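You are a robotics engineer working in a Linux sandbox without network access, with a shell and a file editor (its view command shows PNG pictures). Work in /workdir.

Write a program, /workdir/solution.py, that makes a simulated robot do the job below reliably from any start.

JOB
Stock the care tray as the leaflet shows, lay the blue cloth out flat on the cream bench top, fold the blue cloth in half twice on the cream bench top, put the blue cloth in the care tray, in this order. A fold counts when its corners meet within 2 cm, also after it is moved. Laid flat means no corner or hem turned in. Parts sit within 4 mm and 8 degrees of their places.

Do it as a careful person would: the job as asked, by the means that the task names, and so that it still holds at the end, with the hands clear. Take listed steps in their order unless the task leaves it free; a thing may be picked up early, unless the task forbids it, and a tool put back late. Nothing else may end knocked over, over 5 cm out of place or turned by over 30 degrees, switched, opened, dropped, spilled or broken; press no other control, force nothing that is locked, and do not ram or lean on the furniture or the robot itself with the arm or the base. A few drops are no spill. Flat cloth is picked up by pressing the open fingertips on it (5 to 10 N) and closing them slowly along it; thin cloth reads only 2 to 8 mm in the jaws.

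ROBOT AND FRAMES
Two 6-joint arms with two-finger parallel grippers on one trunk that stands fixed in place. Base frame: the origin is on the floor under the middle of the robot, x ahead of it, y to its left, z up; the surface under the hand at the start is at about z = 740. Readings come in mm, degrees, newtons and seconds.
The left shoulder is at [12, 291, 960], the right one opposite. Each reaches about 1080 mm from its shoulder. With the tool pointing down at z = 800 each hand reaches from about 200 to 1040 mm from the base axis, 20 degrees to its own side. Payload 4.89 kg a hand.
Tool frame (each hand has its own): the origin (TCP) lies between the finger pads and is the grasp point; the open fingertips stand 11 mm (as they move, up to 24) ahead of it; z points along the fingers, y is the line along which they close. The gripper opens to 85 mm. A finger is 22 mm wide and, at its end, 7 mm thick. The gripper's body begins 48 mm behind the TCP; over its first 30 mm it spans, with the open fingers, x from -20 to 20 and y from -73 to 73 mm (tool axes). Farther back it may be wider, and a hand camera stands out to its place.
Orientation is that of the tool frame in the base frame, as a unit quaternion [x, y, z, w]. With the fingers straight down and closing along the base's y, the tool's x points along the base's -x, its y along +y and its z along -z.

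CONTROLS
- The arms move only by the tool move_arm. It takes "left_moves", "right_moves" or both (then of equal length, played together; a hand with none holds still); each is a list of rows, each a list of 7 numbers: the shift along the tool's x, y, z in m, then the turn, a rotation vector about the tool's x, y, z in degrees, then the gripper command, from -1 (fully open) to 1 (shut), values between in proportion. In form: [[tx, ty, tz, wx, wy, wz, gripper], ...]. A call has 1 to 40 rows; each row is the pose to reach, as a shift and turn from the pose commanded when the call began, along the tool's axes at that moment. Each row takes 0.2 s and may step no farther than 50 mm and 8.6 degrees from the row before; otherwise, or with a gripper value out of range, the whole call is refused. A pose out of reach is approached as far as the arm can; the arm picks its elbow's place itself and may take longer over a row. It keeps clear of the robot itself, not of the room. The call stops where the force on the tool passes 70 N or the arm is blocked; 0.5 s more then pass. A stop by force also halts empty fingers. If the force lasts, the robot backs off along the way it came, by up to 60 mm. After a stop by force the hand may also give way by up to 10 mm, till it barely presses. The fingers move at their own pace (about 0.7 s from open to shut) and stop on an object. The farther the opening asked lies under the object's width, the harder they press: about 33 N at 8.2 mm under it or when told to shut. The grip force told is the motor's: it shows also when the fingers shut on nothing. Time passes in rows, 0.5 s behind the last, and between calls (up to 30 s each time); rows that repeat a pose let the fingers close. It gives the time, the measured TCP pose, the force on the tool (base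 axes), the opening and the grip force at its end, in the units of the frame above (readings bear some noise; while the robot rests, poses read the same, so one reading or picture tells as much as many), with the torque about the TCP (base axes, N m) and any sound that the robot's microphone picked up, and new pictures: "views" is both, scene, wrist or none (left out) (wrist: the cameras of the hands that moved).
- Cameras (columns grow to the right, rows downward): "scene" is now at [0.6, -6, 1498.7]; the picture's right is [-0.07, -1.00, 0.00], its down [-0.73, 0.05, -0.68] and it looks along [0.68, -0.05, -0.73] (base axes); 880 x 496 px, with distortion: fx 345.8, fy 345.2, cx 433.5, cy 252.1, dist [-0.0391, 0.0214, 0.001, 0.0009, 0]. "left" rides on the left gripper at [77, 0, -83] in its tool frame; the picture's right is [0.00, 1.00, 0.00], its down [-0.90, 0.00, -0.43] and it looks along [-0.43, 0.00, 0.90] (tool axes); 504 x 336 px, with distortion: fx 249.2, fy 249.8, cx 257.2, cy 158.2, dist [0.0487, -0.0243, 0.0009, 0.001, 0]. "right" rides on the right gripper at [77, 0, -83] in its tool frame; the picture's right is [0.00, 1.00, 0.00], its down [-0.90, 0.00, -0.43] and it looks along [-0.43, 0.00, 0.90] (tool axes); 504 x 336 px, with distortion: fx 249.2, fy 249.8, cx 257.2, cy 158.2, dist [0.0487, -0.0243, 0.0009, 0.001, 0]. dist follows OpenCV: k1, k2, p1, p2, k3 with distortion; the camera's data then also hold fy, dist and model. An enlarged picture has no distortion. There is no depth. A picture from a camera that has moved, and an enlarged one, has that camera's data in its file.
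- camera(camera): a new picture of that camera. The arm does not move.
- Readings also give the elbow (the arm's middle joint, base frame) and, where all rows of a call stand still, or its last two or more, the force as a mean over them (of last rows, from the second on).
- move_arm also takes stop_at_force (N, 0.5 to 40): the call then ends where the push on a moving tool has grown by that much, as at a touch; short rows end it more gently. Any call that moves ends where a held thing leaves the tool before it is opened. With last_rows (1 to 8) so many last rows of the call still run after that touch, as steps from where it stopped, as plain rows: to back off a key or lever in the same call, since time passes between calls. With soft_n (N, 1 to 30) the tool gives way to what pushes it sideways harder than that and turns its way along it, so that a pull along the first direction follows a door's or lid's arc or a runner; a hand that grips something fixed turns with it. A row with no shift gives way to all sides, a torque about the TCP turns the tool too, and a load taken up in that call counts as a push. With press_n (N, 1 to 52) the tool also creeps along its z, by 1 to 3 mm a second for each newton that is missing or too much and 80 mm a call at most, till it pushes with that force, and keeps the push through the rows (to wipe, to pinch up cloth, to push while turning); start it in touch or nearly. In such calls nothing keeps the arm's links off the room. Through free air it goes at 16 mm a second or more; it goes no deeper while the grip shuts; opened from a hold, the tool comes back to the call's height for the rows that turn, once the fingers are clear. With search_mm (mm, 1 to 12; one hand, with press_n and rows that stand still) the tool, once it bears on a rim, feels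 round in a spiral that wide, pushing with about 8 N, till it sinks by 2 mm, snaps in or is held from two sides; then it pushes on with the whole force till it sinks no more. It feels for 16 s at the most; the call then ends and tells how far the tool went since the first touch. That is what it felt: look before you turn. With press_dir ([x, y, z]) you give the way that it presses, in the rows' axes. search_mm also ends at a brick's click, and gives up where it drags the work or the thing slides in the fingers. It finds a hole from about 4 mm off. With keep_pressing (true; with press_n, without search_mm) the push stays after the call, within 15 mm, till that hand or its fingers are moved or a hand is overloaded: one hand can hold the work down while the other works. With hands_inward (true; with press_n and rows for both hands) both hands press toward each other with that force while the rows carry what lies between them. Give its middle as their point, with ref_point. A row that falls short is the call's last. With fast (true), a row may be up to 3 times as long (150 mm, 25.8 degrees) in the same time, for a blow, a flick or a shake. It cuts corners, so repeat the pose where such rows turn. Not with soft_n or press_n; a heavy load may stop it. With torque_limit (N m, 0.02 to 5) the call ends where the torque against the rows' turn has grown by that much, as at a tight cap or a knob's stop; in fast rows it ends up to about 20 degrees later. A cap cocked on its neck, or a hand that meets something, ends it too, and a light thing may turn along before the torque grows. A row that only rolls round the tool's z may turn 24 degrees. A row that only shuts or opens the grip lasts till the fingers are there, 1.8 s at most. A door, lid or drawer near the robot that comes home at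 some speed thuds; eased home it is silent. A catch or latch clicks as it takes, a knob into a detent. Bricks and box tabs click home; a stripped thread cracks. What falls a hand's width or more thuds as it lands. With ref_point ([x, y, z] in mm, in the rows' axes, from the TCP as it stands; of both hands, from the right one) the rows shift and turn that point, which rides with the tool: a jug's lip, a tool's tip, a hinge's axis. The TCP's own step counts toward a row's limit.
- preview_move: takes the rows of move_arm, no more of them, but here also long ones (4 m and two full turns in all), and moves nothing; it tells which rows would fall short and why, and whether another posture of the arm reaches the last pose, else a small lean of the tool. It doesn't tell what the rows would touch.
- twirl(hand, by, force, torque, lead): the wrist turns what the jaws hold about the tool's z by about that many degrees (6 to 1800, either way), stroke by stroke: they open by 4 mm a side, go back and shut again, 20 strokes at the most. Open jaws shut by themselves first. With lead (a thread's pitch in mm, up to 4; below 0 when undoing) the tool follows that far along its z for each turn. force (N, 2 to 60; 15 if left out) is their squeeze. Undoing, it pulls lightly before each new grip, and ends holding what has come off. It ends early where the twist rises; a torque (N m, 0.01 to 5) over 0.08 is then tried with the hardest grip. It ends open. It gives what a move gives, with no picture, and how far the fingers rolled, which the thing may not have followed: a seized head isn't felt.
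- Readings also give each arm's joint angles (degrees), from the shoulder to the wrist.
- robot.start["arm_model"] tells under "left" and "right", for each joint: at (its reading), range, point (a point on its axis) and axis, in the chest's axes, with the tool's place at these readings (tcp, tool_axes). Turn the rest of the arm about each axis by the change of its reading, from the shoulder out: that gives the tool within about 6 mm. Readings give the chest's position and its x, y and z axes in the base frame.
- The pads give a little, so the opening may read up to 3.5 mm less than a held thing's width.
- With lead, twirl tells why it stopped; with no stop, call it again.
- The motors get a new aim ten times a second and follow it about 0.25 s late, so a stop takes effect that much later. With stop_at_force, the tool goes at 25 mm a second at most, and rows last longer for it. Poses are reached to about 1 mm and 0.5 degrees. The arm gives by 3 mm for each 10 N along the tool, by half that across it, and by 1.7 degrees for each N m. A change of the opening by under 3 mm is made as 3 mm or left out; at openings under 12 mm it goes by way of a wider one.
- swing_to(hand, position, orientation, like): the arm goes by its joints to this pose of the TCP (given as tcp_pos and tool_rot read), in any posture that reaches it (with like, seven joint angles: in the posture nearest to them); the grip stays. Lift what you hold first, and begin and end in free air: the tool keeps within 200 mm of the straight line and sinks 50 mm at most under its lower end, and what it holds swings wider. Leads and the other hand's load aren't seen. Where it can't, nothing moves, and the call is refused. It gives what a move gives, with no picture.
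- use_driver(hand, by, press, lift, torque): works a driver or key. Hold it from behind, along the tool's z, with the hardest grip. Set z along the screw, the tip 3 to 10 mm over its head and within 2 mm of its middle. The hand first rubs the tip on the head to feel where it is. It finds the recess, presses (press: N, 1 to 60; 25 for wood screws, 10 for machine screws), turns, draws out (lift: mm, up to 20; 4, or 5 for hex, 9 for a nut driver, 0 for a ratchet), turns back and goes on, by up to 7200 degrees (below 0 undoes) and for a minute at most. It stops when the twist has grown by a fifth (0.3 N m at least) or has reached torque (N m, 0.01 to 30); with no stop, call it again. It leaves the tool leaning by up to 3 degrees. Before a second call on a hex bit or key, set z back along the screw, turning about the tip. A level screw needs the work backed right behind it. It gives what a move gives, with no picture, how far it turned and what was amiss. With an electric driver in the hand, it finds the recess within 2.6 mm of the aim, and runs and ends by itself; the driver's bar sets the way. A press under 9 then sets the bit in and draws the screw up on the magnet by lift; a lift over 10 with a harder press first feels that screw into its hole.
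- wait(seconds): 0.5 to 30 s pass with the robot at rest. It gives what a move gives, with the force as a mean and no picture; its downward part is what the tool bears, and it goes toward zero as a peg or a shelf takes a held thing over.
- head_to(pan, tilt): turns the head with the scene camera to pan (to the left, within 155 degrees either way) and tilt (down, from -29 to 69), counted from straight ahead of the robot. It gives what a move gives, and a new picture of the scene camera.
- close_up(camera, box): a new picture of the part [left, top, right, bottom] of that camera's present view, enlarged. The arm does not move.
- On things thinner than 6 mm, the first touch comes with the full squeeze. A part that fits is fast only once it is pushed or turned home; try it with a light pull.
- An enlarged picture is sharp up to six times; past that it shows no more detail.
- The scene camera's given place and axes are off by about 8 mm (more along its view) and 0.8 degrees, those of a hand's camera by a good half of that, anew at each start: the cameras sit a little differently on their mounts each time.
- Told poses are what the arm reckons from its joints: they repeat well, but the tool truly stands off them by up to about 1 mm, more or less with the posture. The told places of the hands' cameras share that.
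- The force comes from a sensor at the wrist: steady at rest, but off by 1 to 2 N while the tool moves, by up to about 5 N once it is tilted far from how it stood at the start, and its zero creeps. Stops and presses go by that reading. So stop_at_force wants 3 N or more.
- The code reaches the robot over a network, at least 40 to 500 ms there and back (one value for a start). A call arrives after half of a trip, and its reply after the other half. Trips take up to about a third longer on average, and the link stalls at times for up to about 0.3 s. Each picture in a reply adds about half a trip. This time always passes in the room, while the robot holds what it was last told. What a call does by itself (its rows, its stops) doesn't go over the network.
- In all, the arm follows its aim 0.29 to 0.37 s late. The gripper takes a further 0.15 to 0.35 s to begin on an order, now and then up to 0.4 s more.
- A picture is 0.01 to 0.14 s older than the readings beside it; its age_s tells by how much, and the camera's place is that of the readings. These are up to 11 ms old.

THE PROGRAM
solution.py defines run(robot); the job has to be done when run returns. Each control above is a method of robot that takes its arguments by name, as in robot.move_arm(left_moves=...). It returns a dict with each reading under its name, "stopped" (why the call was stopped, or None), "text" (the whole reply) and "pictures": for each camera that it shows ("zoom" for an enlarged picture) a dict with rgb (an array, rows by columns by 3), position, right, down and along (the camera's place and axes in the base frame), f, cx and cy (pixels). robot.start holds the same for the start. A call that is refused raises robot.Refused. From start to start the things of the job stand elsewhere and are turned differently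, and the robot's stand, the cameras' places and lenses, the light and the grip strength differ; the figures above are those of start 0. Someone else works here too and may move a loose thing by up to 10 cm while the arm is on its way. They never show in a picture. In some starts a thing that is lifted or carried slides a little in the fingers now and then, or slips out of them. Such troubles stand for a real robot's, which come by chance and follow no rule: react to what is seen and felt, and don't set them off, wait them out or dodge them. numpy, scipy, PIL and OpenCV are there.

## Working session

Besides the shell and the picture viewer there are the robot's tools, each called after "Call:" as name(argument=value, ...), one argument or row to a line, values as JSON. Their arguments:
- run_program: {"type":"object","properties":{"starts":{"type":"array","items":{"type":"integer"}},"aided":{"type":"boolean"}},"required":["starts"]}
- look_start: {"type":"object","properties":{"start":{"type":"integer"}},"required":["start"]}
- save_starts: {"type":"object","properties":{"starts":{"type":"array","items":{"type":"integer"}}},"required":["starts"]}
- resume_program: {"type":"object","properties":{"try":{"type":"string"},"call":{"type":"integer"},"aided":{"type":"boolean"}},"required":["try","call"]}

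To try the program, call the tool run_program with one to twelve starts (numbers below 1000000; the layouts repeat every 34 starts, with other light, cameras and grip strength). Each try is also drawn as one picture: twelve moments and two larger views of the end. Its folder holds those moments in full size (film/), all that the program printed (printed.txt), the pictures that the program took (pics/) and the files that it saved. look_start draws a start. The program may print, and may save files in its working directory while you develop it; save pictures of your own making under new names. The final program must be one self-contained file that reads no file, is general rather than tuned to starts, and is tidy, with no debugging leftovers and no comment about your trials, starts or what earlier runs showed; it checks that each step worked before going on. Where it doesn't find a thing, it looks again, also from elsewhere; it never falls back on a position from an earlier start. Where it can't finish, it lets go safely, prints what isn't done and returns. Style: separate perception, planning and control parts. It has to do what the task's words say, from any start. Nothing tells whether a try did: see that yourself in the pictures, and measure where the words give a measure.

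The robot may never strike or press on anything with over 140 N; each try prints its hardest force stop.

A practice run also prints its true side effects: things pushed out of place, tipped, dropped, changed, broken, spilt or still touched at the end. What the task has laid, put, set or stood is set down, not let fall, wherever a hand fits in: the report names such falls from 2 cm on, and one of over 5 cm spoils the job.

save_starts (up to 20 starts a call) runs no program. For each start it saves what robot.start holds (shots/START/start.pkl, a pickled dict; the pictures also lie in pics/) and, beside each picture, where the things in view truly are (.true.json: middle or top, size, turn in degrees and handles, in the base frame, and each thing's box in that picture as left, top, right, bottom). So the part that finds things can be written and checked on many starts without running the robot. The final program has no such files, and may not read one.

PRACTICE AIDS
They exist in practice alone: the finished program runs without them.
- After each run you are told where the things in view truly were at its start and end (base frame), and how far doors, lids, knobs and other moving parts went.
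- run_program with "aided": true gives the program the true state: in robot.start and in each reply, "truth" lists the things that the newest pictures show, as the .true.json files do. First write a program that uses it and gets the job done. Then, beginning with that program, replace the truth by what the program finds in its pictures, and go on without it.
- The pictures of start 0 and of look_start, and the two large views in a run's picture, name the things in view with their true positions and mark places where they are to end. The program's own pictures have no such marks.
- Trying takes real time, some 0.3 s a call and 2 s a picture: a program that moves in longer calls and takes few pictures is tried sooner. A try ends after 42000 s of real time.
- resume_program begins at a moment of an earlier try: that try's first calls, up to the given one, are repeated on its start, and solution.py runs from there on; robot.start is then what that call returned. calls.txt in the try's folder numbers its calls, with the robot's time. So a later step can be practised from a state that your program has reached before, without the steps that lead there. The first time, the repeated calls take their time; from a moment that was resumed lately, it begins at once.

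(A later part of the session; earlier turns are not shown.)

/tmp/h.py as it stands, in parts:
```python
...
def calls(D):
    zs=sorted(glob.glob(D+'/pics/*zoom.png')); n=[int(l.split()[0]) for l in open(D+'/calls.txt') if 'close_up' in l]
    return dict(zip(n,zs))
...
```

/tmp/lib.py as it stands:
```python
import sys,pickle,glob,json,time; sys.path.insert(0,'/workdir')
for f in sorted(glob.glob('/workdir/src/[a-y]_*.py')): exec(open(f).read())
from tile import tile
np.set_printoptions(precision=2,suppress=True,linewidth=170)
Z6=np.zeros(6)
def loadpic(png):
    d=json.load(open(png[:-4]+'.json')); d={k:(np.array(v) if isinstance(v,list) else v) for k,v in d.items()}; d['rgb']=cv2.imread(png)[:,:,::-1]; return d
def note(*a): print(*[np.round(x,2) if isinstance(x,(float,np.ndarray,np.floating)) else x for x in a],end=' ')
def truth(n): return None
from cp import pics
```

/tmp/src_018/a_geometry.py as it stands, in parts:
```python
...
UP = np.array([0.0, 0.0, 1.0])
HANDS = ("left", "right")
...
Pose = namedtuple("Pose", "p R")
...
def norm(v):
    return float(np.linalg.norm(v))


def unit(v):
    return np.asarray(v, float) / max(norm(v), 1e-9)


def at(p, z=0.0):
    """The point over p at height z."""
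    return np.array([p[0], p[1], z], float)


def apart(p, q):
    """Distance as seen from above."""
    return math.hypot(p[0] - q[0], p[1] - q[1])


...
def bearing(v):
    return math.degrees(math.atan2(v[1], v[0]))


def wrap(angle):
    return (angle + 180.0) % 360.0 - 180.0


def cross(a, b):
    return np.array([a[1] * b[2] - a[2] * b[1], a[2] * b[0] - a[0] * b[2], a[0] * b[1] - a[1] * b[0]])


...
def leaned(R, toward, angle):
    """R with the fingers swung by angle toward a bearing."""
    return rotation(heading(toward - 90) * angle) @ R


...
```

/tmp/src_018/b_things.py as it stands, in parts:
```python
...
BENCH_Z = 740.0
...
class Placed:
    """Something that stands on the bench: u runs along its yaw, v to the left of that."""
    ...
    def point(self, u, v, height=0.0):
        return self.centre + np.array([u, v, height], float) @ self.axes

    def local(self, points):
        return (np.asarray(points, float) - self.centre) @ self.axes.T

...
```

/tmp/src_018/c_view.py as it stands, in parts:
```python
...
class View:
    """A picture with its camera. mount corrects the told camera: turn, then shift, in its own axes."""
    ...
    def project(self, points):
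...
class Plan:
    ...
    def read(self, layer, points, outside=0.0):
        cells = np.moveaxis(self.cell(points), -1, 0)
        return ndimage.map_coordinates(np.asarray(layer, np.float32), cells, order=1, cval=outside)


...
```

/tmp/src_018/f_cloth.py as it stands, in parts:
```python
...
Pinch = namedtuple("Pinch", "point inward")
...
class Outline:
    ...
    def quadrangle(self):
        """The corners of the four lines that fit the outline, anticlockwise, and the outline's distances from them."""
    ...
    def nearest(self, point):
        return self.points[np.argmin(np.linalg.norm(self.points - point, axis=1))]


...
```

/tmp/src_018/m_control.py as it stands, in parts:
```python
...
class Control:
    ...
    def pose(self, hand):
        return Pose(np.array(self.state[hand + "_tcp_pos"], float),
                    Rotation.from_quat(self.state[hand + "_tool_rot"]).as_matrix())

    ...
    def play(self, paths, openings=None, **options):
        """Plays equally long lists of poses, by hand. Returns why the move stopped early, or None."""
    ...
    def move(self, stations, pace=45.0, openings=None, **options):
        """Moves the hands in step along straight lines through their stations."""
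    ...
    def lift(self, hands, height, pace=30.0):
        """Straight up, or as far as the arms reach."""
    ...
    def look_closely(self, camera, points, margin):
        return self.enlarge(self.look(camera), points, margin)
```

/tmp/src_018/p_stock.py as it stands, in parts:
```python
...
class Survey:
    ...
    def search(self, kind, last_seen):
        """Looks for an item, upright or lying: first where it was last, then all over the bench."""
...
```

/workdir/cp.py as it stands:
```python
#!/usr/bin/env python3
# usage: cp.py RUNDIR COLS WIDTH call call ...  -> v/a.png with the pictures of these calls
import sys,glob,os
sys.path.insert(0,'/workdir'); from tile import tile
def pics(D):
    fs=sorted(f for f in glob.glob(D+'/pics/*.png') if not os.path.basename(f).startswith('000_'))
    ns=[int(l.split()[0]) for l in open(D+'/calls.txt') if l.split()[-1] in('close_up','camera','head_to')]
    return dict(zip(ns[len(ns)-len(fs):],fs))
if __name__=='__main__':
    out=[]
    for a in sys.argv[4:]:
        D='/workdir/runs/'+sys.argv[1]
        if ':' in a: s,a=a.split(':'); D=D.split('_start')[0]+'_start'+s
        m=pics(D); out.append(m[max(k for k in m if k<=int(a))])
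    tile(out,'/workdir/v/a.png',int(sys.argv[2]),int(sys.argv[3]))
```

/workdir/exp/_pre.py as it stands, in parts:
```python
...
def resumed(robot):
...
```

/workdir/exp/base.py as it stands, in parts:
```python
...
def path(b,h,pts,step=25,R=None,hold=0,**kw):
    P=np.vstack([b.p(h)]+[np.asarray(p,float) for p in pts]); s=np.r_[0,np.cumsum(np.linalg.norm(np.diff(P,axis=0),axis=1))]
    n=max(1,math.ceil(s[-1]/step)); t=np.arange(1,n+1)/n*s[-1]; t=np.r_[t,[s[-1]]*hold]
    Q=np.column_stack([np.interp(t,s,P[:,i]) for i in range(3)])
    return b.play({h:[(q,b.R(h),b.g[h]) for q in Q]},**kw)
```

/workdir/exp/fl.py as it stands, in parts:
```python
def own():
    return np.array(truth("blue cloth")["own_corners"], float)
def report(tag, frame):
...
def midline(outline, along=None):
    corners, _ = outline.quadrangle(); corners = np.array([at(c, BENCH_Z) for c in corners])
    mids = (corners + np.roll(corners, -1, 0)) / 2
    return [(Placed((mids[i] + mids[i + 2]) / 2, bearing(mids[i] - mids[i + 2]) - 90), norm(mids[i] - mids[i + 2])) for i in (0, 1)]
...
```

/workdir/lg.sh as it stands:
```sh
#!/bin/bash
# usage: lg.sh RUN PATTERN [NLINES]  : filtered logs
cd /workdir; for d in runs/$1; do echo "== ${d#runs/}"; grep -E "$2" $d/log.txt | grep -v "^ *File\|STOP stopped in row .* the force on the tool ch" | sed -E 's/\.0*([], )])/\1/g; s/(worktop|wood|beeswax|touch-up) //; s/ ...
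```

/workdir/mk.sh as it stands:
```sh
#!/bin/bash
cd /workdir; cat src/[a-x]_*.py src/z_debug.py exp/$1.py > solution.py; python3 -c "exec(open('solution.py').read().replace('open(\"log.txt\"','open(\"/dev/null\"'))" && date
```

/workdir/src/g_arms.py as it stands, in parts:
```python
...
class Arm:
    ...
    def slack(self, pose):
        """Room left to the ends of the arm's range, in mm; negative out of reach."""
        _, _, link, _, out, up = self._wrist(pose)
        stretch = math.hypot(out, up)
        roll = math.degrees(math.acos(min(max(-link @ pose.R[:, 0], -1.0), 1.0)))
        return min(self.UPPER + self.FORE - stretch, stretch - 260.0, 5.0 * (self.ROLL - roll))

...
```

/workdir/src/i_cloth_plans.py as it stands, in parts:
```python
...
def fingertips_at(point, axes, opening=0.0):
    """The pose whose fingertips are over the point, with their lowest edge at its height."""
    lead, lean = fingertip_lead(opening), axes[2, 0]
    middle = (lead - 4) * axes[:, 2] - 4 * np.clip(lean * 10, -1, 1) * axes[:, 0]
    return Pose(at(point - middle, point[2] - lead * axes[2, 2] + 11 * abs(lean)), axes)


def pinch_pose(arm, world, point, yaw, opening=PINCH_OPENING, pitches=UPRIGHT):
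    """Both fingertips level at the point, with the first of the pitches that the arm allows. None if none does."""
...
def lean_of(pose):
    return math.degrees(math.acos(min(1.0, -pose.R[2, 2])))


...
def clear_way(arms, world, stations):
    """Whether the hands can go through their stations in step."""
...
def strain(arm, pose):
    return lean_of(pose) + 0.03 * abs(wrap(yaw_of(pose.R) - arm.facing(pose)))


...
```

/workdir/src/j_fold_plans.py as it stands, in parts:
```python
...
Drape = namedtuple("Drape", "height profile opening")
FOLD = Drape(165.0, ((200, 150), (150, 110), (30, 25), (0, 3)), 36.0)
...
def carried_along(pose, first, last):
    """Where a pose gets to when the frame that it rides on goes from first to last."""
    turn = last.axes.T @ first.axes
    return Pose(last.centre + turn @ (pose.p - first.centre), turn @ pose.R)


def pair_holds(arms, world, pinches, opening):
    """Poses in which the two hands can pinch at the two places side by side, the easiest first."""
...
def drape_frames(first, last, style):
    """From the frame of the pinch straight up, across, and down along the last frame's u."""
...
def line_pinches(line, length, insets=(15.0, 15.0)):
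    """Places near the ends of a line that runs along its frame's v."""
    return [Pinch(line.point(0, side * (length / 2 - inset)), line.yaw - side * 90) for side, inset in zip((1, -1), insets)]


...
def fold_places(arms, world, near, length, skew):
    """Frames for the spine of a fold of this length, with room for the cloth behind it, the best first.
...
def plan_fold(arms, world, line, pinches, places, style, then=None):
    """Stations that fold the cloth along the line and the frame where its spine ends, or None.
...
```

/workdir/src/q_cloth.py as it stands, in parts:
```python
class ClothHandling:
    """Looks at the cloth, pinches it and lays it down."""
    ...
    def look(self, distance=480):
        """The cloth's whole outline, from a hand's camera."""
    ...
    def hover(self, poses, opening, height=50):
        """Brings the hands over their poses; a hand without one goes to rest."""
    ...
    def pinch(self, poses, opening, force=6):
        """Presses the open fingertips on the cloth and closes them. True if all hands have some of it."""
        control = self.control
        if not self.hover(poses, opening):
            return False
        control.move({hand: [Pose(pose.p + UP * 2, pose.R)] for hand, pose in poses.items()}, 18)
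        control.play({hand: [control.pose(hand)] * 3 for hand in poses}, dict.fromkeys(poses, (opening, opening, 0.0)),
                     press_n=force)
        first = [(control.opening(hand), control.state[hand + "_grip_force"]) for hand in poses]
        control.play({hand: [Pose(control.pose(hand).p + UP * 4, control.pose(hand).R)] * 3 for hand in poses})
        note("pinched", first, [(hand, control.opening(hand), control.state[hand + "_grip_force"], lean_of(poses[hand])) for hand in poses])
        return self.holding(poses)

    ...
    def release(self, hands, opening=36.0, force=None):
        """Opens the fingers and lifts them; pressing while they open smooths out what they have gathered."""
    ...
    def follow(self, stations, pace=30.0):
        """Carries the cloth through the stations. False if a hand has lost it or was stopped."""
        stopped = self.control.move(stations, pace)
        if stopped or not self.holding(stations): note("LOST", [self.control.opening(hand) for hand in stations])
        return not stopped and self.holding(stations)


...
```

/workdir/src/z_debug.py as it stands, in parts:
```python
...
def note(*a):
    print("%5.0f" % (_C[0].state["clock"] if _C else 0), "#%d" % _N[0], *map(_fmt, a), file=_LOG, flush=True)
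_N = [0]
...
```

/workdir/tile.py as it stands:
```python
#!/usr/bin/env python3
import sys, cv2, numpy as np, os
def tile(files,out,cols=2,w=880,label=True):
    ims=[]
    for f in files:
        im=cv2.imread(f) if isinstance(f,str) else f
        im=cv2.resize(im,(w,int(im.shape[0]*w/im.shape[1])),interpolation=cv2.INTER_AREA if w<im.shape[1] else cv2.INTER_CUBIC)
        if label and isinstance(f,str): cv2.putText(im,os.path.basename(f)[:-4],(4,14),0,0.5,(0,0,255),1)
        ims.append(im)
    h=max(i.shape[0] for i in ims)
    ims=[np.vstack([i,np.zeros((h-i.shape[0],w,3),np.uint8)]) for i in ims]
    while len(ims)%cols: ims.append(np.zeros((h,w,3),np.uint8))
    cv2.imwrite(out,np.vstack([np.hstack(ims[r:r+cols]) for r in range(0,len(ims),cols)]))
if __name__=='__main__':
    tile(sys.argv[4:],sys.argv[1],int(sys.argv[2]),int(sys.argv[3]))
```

View /workdir/v/a.png

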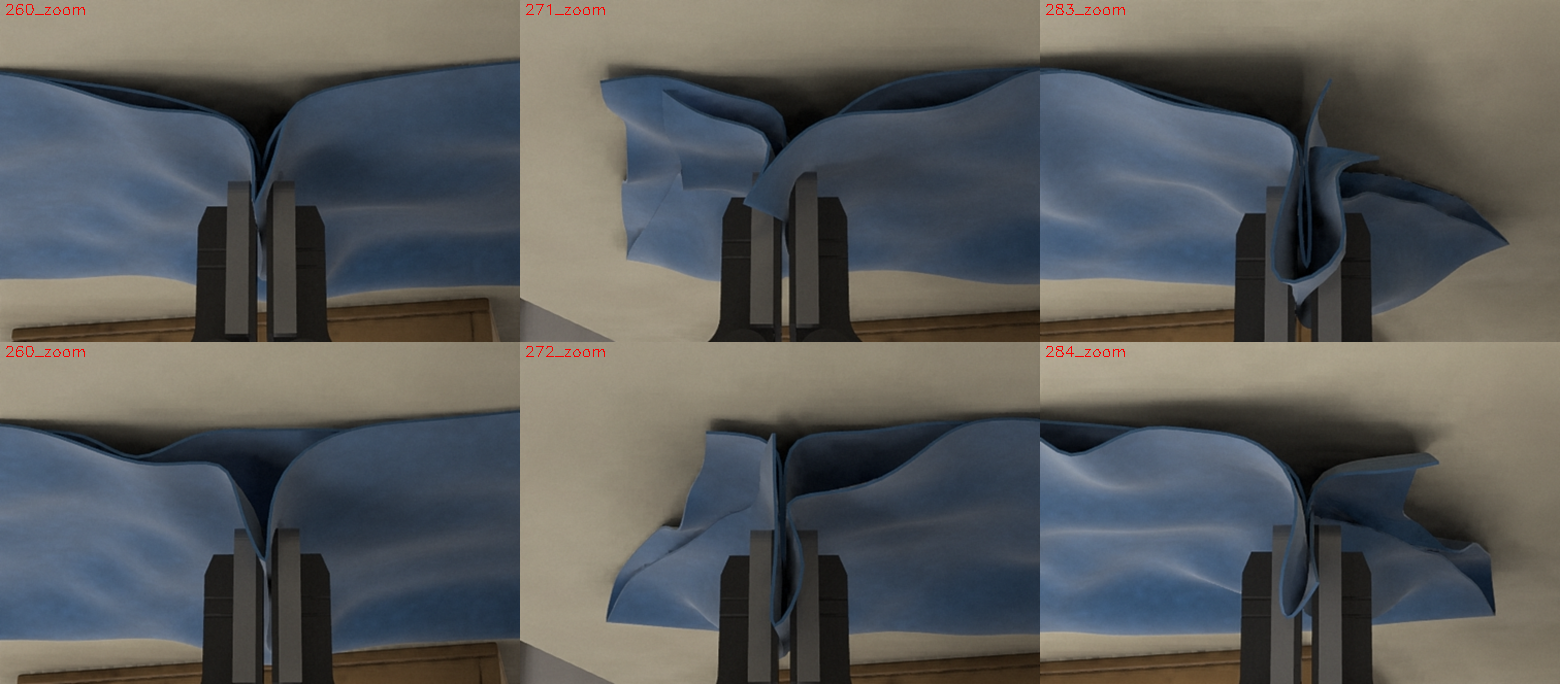

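```bash
cd /workdir && python3 - <<'E'
s=open('src/q_cloth.py').read()
s=s.replace('''control.play({hand: [control.pose(hand)] * 3 for hand in poses}, dict.fromkeys(poses, (opening, opening, 0.0)),
                     press_n=force)''','''control.play({hand: [control.pose(hand)] * 4 for hand in poses}, dict.fromkeys(poses, [opening] * 3 + [0.0]),
                     press_n=force)''')
open('src/q_cloth.py','w').write(s)
E
cat exp/fl.py > exp/f4.py; cat >> exp/f4.py <<'E'
BACK = ((-55, 300), (-45, 270), (195, 125))
ARC = ((135, 128), (85, 118), (43, 90), (13, 48), (0, 5))
def corner_pinches(a, b, centre, depth):
    if cross(b - a, centre - a)[2] < 0: a, b = b, a
    f = Placed(at((a + b) / 2, BENCH_Z), bearing(b - a) - 90); n = apart(a, b)
    return f, [Pinch(f.point(-depth * .707, s * (n / 2 - depth * .707)), f.yaw - s * 135) for s in (1, -1)]
def tipof(pose): return pose.p + pose.R[:, 2] * 24
def st_for(arms, hold, first, frames):
    out = {}
    for h in HANDS:
        out[h] = []
        for f in frames:
            q = carried_along(hold[h], first, f); t = tipof(q)
            for lean in range(0, 45, 3):
                R = leaned(q.R, bearing(t - arms[h].base), lean); r = Pose(t - R[:, 2] * 24, R)
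                if arms[h].slack(r) > 6: break
            else: r = None
            out[h].append(r)
    return out
def plan_R(sp, options, length, skew, opening, near):
    arms, w = sp.arms, sp.world; res = []
    style = Drape(300, BACK + ARC, opening)
    for first, pinches in options:
        holds = [h for h in pair_holds(arms, w, pinches, opening) if all((h[1][k].R[:, 0] @ first.axes[0]) > 0 for k in HANDS)][:3]
        n = 0
        for rank, place in enumerate(fold_places(arms, w, near, length, skew)[:60]):
            turn = abs(wrap(place.yaw - first.yaw))
            if turn > 100: continue
            for cost, hold in holds:
                st = st_for(arms, hold, first, drape_frames(first, place, style))
                if clear_way(arms, w, st):
                    res.append((cost + rank + 0.1 * turn + sum(lean_of(st[h][-1]) for h in HANDS), st, first, place, hold)); n += 1; break
            if n > 1: break
    return min(res, key=lambda r: r[0])
def fold_R(sp, plan, opening, force, tag, rel):
    control, arms = sp.control, sp.arms
    cost, st, first, place, hold = plan; note("plan", cost, first.yaw, place.centre, place.yaw)
    sp.pinch({h: p[0] for h, p in st.items()}, opening, force)
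    control.look("scene"); C = own(); mid = {h: tipof(control.pose(h)) for h in HANDS}
    held = [i for i in range(4) if min(norm(C[i] - m) for m in mid.values()) < 60]; free = [i for i in range(4) if i not in held]
    note("bite", [first.axes @ (C[i] - min(mid.values(), key=lambda m: norm(C[i] - m))) for i in held])
    sp.follow({h: p[1:-7] for h, p in st.items()}, 30)
    control.look_closely("scene", (control.pose("left").p + control.pose("right").p) / 2 - UP * 150, 200); note("PIC", _N[0], place.local(own()))
    sp.follow({h: p[-7:-5] for h, p in st.items()}, 25)
    control.look_closely("scene", place.point(-80, 0, 30), 190); C = own(); note("PIC", _N[0], place.local(C))
    if len(free) == 2 and apart(C[free[0]], C[free[1]]) > 200:
        a, b = sorted((C[i] for i in free), key=lambda c: place.local(c)[1]); goal = Placed(at((a + b) / 2, BENCH_Z), bearing(b - a) - 90)
    else:
        c = C[free].mean(0); side = np.sign(place.local(c)[1]); goal = Placed(at(c - place.axes[1] * side * 71, BENCH_Z), place.yaw)
    st = st_for(arms, hold, first, [Placed(goal.point(-b, 0, h), goal.yaw) for b, h in ARC])
    sp.follow(st, 20); control.look_closely("scene", goal.point(-60, 0, 10), 170); report("held" + tag, goal); note("PIC", _N[0], goal.local(own()))
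    sp.release(HANDS, opening, rel); sp.near = goal.point(-70, 0); o = sp.look(380); report("fold" + tag, goal)
    return o, goal
def run(robot):
    try:
        control, survey = resumed(robot); sp = ClothHandling(control, survey); w = control.world; arms = sp.arms
        o = sp.look(); Q = [o.nearest(c) for c in o.quadrangle()[0]]
        o, goal = fold_R(sp, plan_R(sp, [corner_pinches(Q[i - 1], Q[i], o.centre, 19) for i in range(4)], 290, 50, 34, at(o.centre, BENCH_Z)), 34, 8, "1", 4)
        Q = [o.nearest(c) for c in o.quadrangle()[0]]
        o, goal = fold_R(sp, plan_R(sp, [corner_pinches(Q[i - 1], Q[i], o.centre, 24) for i in range(4) if apart(Q[i - 1], Q[i]) < 200], 145, 0, 40, at(o.centre, BENCH_Z)), 40, 14, "2", None)
    except Exception:
        note(traceback.format_exc())
E
./res.sh f4 019_start1 019_start3 019_start4 019_start6; cat > tp.sh <<'E'
#!/bin/bash
# usage: tp.sh COLS WIDTH RUN... : tiles pictures named in PIC lines and plan views
cd /workdir; rm -f v/a.png; python3 - "$@" <<'P'
import sys,glob,re; sys.path.insert(0,'/workdir')
from cp import pics; from tile import tile
out=[]
for r in sys.argv[3:]:
  for D in sorted(glob.glob('runs/'+r+'*')):
    m=pics(D); L=open(D+'/log.txt').read().split('\n'); last=int(open(D+'/calls.txt').read().strip().split('\n')[-1].split()[0])
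    n=max(int(x) for l in L for x in re.findall(r'^ *\d+ #(\d+)',l)); base=last-n; k=0
    for l in L:
        t=l.split()
        if len(t)>3 and t[2]=='PIC': out.append(m[max(c for c in m if c<=int(t[3])+base)])
        if len(t)>3 and t[2]=='TRUE':
            k+=1
            if k>1: out.append(D+'/cl_%02d.png'%k)
tile(out,'v/a.png',int(sys.argv[1]),int(sys.argv[2]))
P
E
chmod +x tp.sh
```

```text
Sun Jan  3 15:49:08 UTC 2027
```

Call:
resume_program(
  try="019_start1",
  call=179,
  aided=true,
)

```text
start 1: the program ran to its end; ended at 463 s after 49 calls; force stops 0; side effects: none; picture: runs/037_start1/film.png
truly, at the start (base frame, mm): care tray middle [660.0, -220.0, 760.0], turned -90.0 degrees; worktop oil bottle middle [703.0, -525.0, 793.0], turned -90.0 degrees; wood soap bottle middle [539.0, -427.0, 789.0], turned -2.0 degrees; beeswax jar middle [886.0, -215.0, 766.0], turned -69.0 degrees; touch-up stick middle [895.0, -307.0, 775.0], turned -139.0 degrees; touch-up pen middle [897.0, -132.0, 776.0], turned -73.0 degrees; blue cloth middle [661.0, 143.0, 757.0], its own corners [[657.0, 269.0, 741.0], [666.0, 164.0, 740.0], [752.0, 32.0, 741.0], [601.0, 159.0, 741.0]], 26% lying open; cream bench top top [880.0, -50.0, 740.0], turned -90.0 degrees; care tray top [660.0, -174.0, 746.0], turned -90.0 degrees
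truly, at the end (base frame, mm): care tray middle [660.0, -220.0, 760.0], turned -90.0 degrees; worktop oil bottle middle [703.0, -525.0, 793.0], turned -90.0 degrees; wood soap bottle middle [539.0, -427.0, 789.0], turned -2.0 degrees; beeswax jar middle [886.0, -215.0, 766.0], turned -69.0 degrees; touch-up stick middle [895.0, -307.0, 775.0], turned -139.0 degrees; touch-up pen middle [897.0, -132.0, 776.0], turned -73.0 degrees; blue cloth middle [665.0, 29.0, 749.0], its own corners [[567.0, 45.0, 753.0], [695.0, -58.0, 741.0], [578.0, 105.0, 741.0], [658.0, 163.0, 748.0]], 34% lying open; cream bench top top [880.0, -50.0, 740.0], turned -90.0 degrees; care tray top [660.0, -174.0, 746.0], turned -90.0 degrees
```

```bash
cd /workdir; W=220 ./lg.sh '037_*' 'pinched|GAP|Error|LOST|plan|PIC|bite' ; ./tp.sh 4 480 037
```

```text
== 037_start1
383 #7 plan 4.99 -187.8 [634.6,220.1,740] 150.0
402 #12 pinched ((2.40 6.60) (2 7)) ((left 2.40 6.80 0) (right 2 6.30 0))
402 #13 bite ([14.2,14.8,2.8] [17.3,-14.4,12.5])
406 #16 PIC 16 [[23.6,-153.7,51],[9.7,122.4,54],[56.7,139.1,300],[58.6,-140.4,311]]
410 #19 PIC 19 [[-48.9,-148.2,1],[-64.6,129.1,19],[-195.6,140.1,127],[-189.5,-140.5,136]]
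413 #22 GAP held1 ((17.1 [-6.2,-5.4,15] at [9.4,-135.3]) (21.3 [-20.1,-0.1,7] at [0.4,140.2])) 0.46
413 #22 PIC 22 [[9.4,-135.3,1],[-19.7,140.1,13],[0.4,140.2,6],[3.1,-140.6,16]]
423 #28 GAP fold1 ((15.5 [-9.8,-11.7,3] at [9.4,-135.3]) (45.3 [-42.5,8.8,13] at [12.1,139.3])) 0.50
423 #28 plan 26.8 -119.7 [566.5,75.9,740] 180.0
440 #33 pinched ((3.20 7.50) (11.2 20.6)) ((left 2.40 5.50 8) (right 11.2 20.8 0))
440 #34 bite ([21,21.2,8.4] [28,-9.4,-1.6])
445 #37 PIC 37 [[26.5,25.9,11],[49.5,105.9,205],[62.5,-67.1,295],[3.5,-75.1,44]]
450 #40 PIC 40 [[-3.5,48.9,18],[-168.5,101.9,40],[-191.5,-70.1,113],[-45.5,-88.1,9]]
454 #43 GAP held2 ((56.2 [21,52,4] at [5,-63.5]) (99.9 [-68,-73,6] at [5,-63.5])) 0.30
454 #43 PIC 43 [[26,-11.5,7],[-100,82.5,1],[5,-63.5,3],[-63,-136.5,9]]
462 #49 GAP fold2 ((62.2 [11,60,12] at [13,-80.5]) (99.1 [-80,-58,7] at [13,-80.5])) 0.34
```

View /workdir/v/a.png

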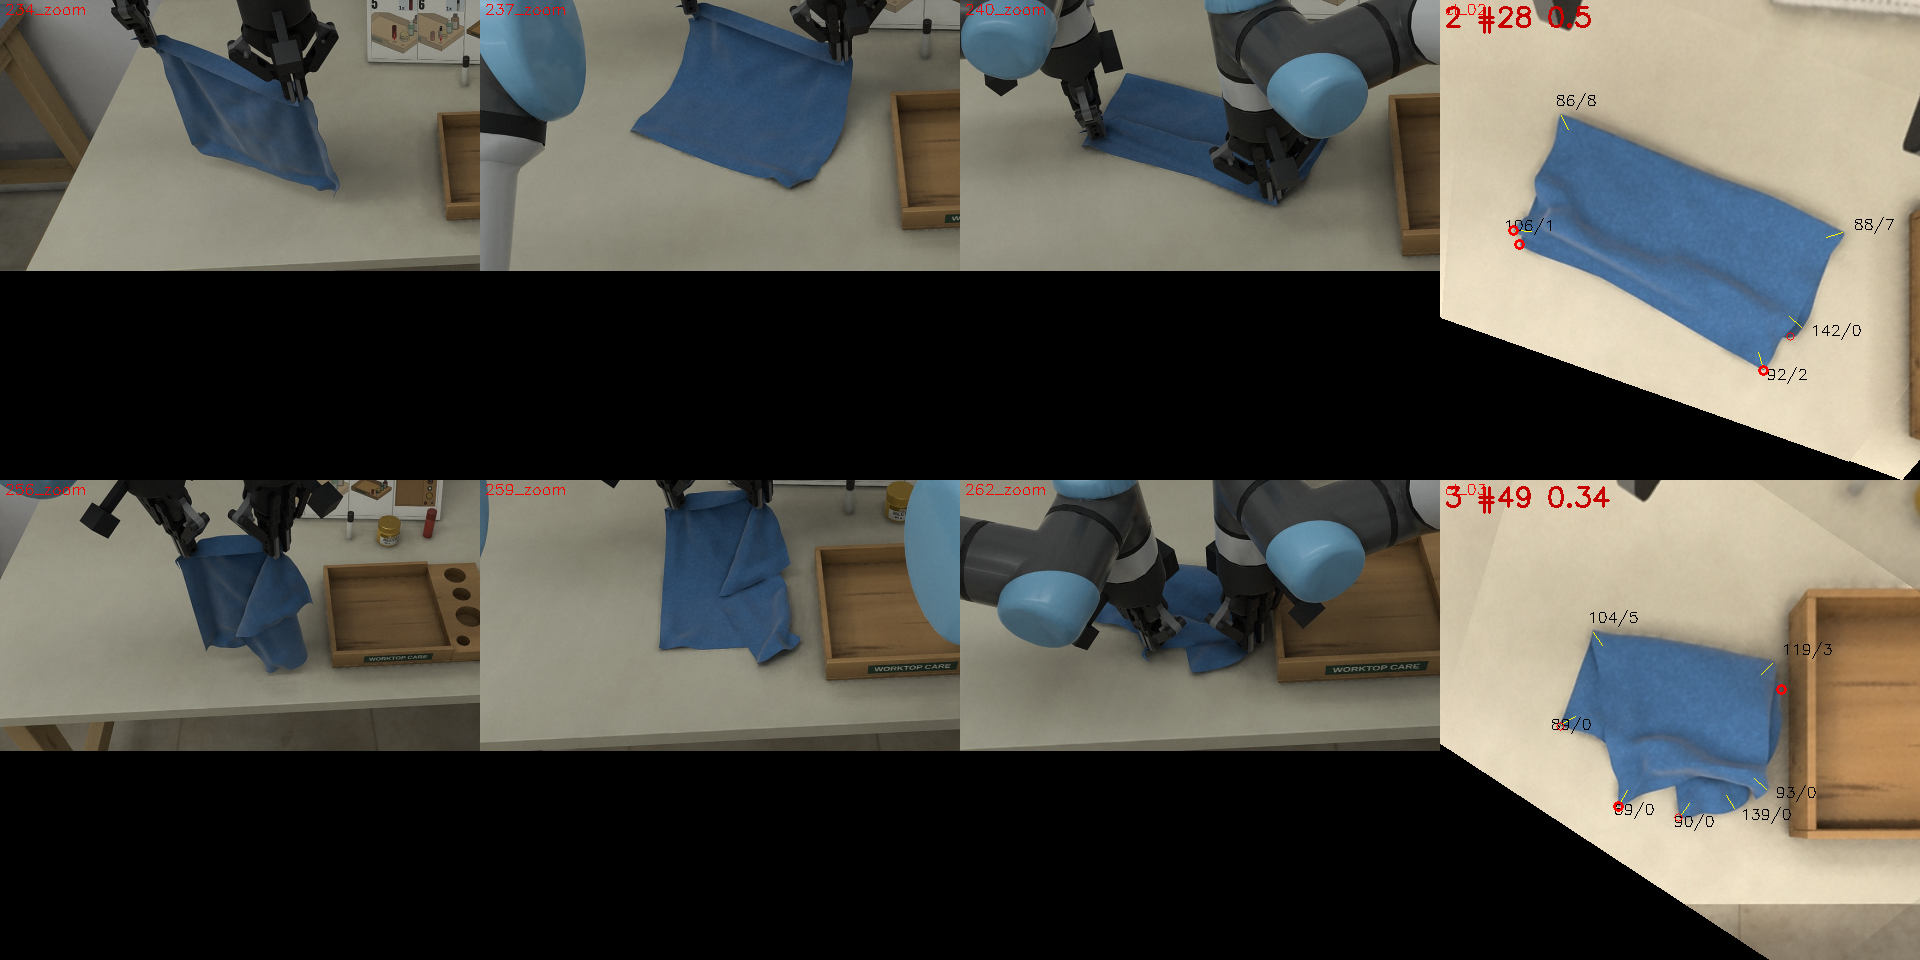

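```bash
cd /workdir && cat > exp/fl2.py <<'E'
def iron(sp, a, b, force=3, inset=26, stroke=30):
    control, arms, w = sp.control, sp.arms, sp.world; d = unit(at(a - b)); best = None
    for order in ((1, -1), (-1, 1)):
        st, cost = {}, 0
        for h, s in zip(HANDS, order):
            p = at(a if s > 0 else b, BENCH_Z) - s * d * inset; q = p + s * d * stroke; ops = []
            for yaw in (bearing(p - arms[h].base) + t for t in (0, 30, -30)):
                far = max((p, q), key=lambda x: apart(x, arms[h].base)); pose = pinch_pose(arms[h], w, far, yaw, 0.0)
                if pose: ops.append((strain(arms[h], pose), [fingertips_at(p, pose.R), fingertips_at(q, pose.R)]))
            if ops: c, st[h] = min(ops, key=lambda o: o[0]); cost += c + 0.05 * apart(p, arms[h].base)
        if len(st) == 2 and clear_way(arms, w, st) and (best is None or cost < best[0]): best = (cost, st)
    if not best: note("no iron"); return
    st = best[1]; sp.hover({h: p[0] for h, p in st.items()}, 0.0)
    control.move({h: [Pose(p[0].p + UP * 3, p[0].R)] for h, p in st.items()}, 18)
    control.play({h: [Pose(control.pose(h).p + (p[1].p - p[0].p) * t, control.pose(h).R) for t in (0, 0, 0, 0, .15, .3, .45, .6, .8, 1)] for h, p in st.items()}, press_n=force)
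    control.lift(HANDS, 50, 25)
def drape2(sp, stations, opening, force, first, tag):
    control = sp.control; C0 = own()
    sp.pinch({h: p[0] for h, p in stations.items()}, opening, force)
    control.look("scene"); note("drawn", first.local(C0)[:, :2], (first.local(own()) - first.local(C0))[:, 0])
    sp.follow({h: p[1:2] for h, p in stations.items()}, 25)
    sp.follow({h: p[2:-3] for h, p in stations.items()}, 25)
    control.look_closely("scene", (control.pose("left").p + control.pose("right").p) / 2 - UP * 70, 170); note("PIC", _N[0], "hang", own()[:, 2])
    sp.follow({h: p[-3:] for h, p in stations.items()}, 20)
E
cat exp/fl.py exp/fl2.py > exp/f5.py; cat >> exp/f5.py <<'E'
def run(robot):
    try:
        control, survey = resumed(robot); sp = ClothHandling(control, survey); w = control.world; arms = sp.arms
        o = sp.look()
        for i in (0, 1):
            Q = [o.nearest(c) for c in o.quadrangle()[0]]; iron(sp, Q[i], Q[i + 2]); o = sp.look()
        second = lambda f: Placed(f.point(-72, 0), f.yaw + 90)
        places = fold_places(arms, w, at(o.centre, BENCH_Z), 290, 60)
        plans = [(plan_fold(arms, w, l, line_pinches(l, n), places, FOLD._replace(opening=40), lambda f: (h := pair_holds(arms, w, line_pinches(second(f), 145, (20, 20)), 46)) and h[0][0] < 75), l) for l, n in midline(o)]
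        (cost, st, place), l = min((p for p in plans if p[0]), key=lambda p: p[0][0]); note("plan1", cost, place.centre, place.yaw)
        drape2(sp, st, 40, 14, l, "1"); sp.release(HANDS, 36); sp.near = place.point(-70, 0); o = sp.look(400); report("fold1", place)
        l, n = min(midline(o), key=lambda m: m[1]); note("sides", [m[1] for m in midline(o)])
        ins = (14, 18) if l.axes[1] @ place.axes[0] > 0 else (18, 14)
        cost, st, place = plan_fold(arms, w, l, line_pinches(l, n, ins), fold_places(arms, w, l.centre, n, 0), FOLD._replace(opening=46)); note("plan2", cost, place.centre, place.yaw)
        drape2(sp, st, 46, 14, l, "2"); sp.release(HANDS, 36); sp.near = place.point(-70, 0); o = sp.look(300); report("fold2", place)
        note("sides", [m[1] for m in midline(o)])
    except Exception:
        note(traceback.format_exc())
E
./res.sh f5 019_start1 019_start3 019_start4 019_start6; for d in runs/019_*; do stat -c '%w %y' $d/log.txt $d; done | cut -c12-19,47-55 | tr '\n' ';'
```

```text
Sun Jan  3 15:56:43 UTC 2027
12:54:35 13:16:22;12:54:35 13:16:34;12:54:35 13:15:35;12:54:35 13:15:47;12:54:34 13:13:08;12:54:33 13:13:19;12:54:34 13:07:36;12:54:33 13:07:46;12:54:36 13:19:02;12:54:35 13:19:14;12:54:35 13:08:16;12:54:34 13:08:26;
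```

Call:
resume_program(
  try="019_start1",
  call=179,
  aided=true,
)

```text
start 1: the program ran to its end; ended at 493 s after 59 calls; force stops 0; side effects: none; picture: runs/038_start1/film.png
truly, at the start (base frame, mm): care tray middle [660.0, -220.0, 760.0], turned -90.0 degrees; worktop oil bottle middle [703.0, -525.0, 793.0], turned -90.0 degrees; wood soap bottle middle [539.0, -427.0, 789.0], turned -2.0 degrees; beeswax jar middle [886.0, -215.0, 766.0], turned -69.0 degrees; touch-up stick middle [895.0, -307.0, 775.0], turned -139.0 degrees; touch-up pen middle [897.0, -132.0, 776.0], turned -73.0 degrees; blue cloth middle [661.0, 143.0, 757.0], its own corners [[657.0, 269.0, 741.0], [666.0, 164.0, 740.0], [752.0, 32.0, 741.0], [601.0, 159.0, 741.0]], 26% lying open; cream bench top top [880.0, -50.0, 740.0], turned -90.0 degrees; care tray top [660.0, -174.0, 746.0], turned -90.0 degrees
truly, at the end (base frame, mm): care tray middle [660.0, -220.0, 760.0], turned -90.0 degrees; worktop oil bottle middle [703.0, -525.0, 793.0], turned -90.0 degrees; wood soap bottle middle [539.0, -427.0, 789.0], turned -2.0 degrees; beeswax jar middle [886.0, -215.0, 766.0], turned -69.0 degrees; touch-up stick middle [895.0, -307.0, 775.0], turned -139.0 degrees; touch-up pen middle [897.0, -132.0, 776.0], turned -73.0 degrees; blue cloth middle [641.0, 82.0, 743.0], its own corners [[698.0, 165.0, 752.0], [715.0, 142.0, 754.0], [713.0, 149.0, 742.0], [711.0, 150.0, 741.0]], 28% lying open; cream bench top top [880.0, -50.0, 740.0], turned -90.0 degrees; care tray top [660.0, -174.0, 746.0], turned -90.0 degrees
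```

Call:
resume_program(
  try="019_start6",
  call=142,
  aided=true,
)

```text
start 6: the program ran to its end; ended at 395 s after 53 calls; force stops 0; side effects: none; picture: runs/039_start6/film.png
truly, at the start (base frame, mm): care tray middle [684.0, -160.0, 760.0], turned -91.0 degrees; worktop oil bottle middle [868.0, -189.0, 793.0], turned -43.0 degrees; wood soap bottle middle [795.0, -368.0, 789.0], turned -171.0 degrees; beeswax jar middle [632.0, -370.0, 766.0], turned -156.0 degrees; touch-up stick middle [781.0, -466.0, 775.0], turned -48.0 degrees; touch-up pen middle [936.0, -128.0, 776.0], turned -121.0 degrees; blue cloth middle [698.0, 180.0, 756.0], its own corners [[686.0, 300.0, 743.0], [708.0, 211.0, 741.0], [780.0, 75.0, 741.0], [709.0, 238.0, 779.0]], 24% lying open; cream bench top top [930.0, 0.0, 740.0], turned -90.0 degrees; care tray top [684.0, -114.0, 746.0], turned -91.0 degrees
truly, at the end (base frame, mm): care tray middle [684.0, -160.0, 760.0], turned -91.0 degrees; worktop oil bottle middle [868.0, -189.0, 793.0], turned -43.0 degrees; wood soap bottle middle [795.0, -368.0, 789.0], turned -171.0 degrees; beeswax jar middle [632.0, -370.0, 766.0], turned -156.0 degrees; touch-up stick middle [781.0, -466.0, 775.0], turned -48.0 degrees; touch-up pen middle [936.0, -128.0, 776.0], turned -121.0 degrees; blue cloth middle [699.0, 165.0, 746.0], its own corners [[643.0, 89.0, 748.0], [661.0, 81.0, 746.0], [640.0, 65.0, 743.0], [679.0, 107.0, 740.0]], 27% lying open; cream bench top top [930.0, 0.0, 740.0], turned -90.0 degrees; care tray top [684.0, -114.0, 746.0], turned -91.0 degrees
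```

```bash
cd /workdir; W=200 ./lg.sh '03[89]_*' 'pinched|GAP|Error|LOST|PIC|drawn|iron' ; ./tp.sh 6 330 038 039
```

```text
== 038_start1
442 #30 pinched ((6.40 2.30) (4.80 3.10)) ((left 2 20.3 0) (right 2 20.4 0))
442 #31 drawn [[-146.3,145.2],[140.1,148.9],[148.7,-143.8],[-146.8,-146.8]] [16.7,-14.1,-17.8,15.1]
447 #35 PIC 35 hang [754,766,753,754]
459 #42 GAP fold1 ((3.32 [-2.6,-1.7,1] at [-140.9,-141.7]) (25.5 [-25,0.5,5] at [-121.8,138.8])) 0.49
475 #47 pinched ((3.60 20.6) (3.20 21.2)) ((left 3.60 20.9 0) (right 3.20 21.3 8))
475 #48 drawn [[-135.5,-79.6],[-135.4,-54.6],[145.4,-68.6],[147.2,-71.2]] [22.1,10.5,-15.8,-17.3]
479 #52 PIC 52 hang [772,755,755,756]
493 #59 GAP fold2 28.7 [3,2,0,1] [[0,0,0],[-2,1,1],[13,-15,11],[-4,8,13]] at [-144.2,-69.1,1] 0.28
== 039_start6
308 #16 no iron
331 #24 pinched ((3.30 9.80) (2.70 14.2)) ((left 2.40 6.20 8) (right 2.10 12.9 0))
331 #25 drawn [[140.9,-154.5],[-143,-118.1],[-148.9,154.1],[125.1,121.8]] [-19.8,14.2,12,-17.7]
338 #29 PIC 29 hang [763,759,741,784]
353 #36 GAP fold1 ((16.1 [5,15,3] at [-136.6,138.5]) (44.2 [36,20,16] at [-154.6,-145.5])) 0.49
373 #41 pinched ((6.30 9.40) (2.40 14.1)) ((left 4.80 3.40 0) (right 2.40 13.5 8))
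373 #42 drawn [[149.6,61],[134.6,66],[-149.5,82.8],[-129.4,46.9]] [-21,-17,7,11]
379 #46 PIC 46 hang [762,773,741,774]
394 #53 GAP fold2 57.4 [3,2,1,0] [[0,0,0],[-48.5,-30.5,3],[-24.1,-20.5,6],[-39.4,-8.1,8]] at [-101.3,-54,0] 0.27
```

View /workdir/v/a.png

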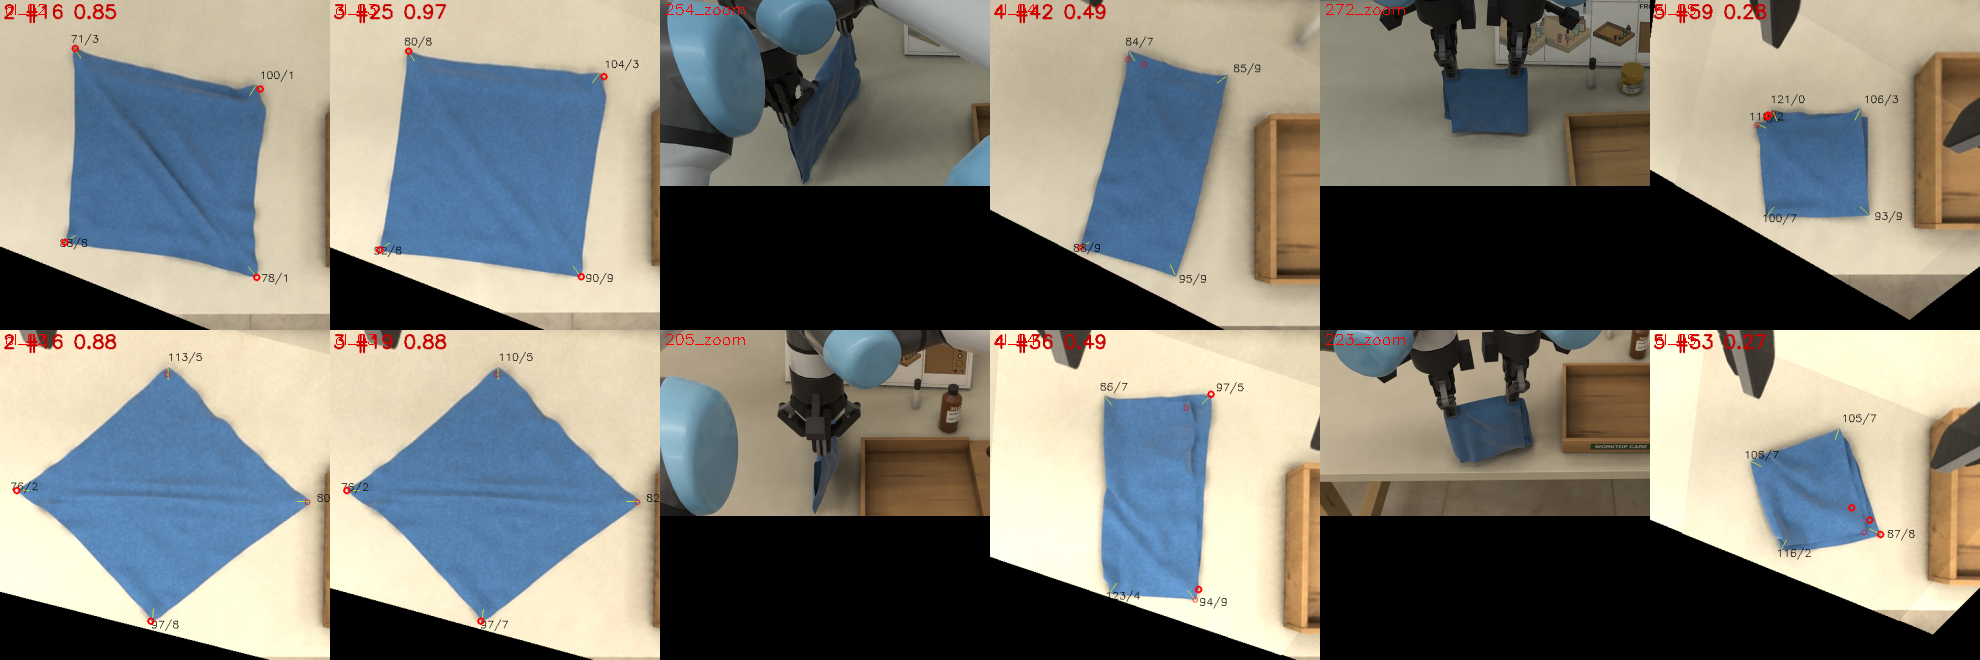

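```bash
cd /workdir; python3 - <<'E'
exec(open('/tmp/lib.py').read())
import re
out=[]
for D,base,calls in (('runs/038_start1',179,(7,25,42,59)),('runs/039_start6',142,(7,36))):
    m=pics(D); L=open(D+'/log.txt').read()
    for c in calls:
        f=m[c+base]; v=View(loadpic(f),'left',Z6); C=np.array(eval(re.search(r'#%d TRUE \S+ (\S+)'%c,L).group(1)))
        for i in ((1,) if base==179 else (2,3)):
            x,y=v.project(C[i]).astype(int); im=cv2.imread(f); im=cv2.copyMakeBorder(im,100,100,100,100,0); s=75
            im=cv2.resize(im[y+100-s:y+100+s,x+100-s:x+100+s],(450,450),interpolation=cv2.INTER_CUBIC); im=cv2.convertScaleAbs(im,alpha=1.4); cv2.circle(im,(225,225),4,(0,0,255),1); out.append(im)
tile(out,'v/a.png',4,450,label=False)
E
```

```text
(no output)
```

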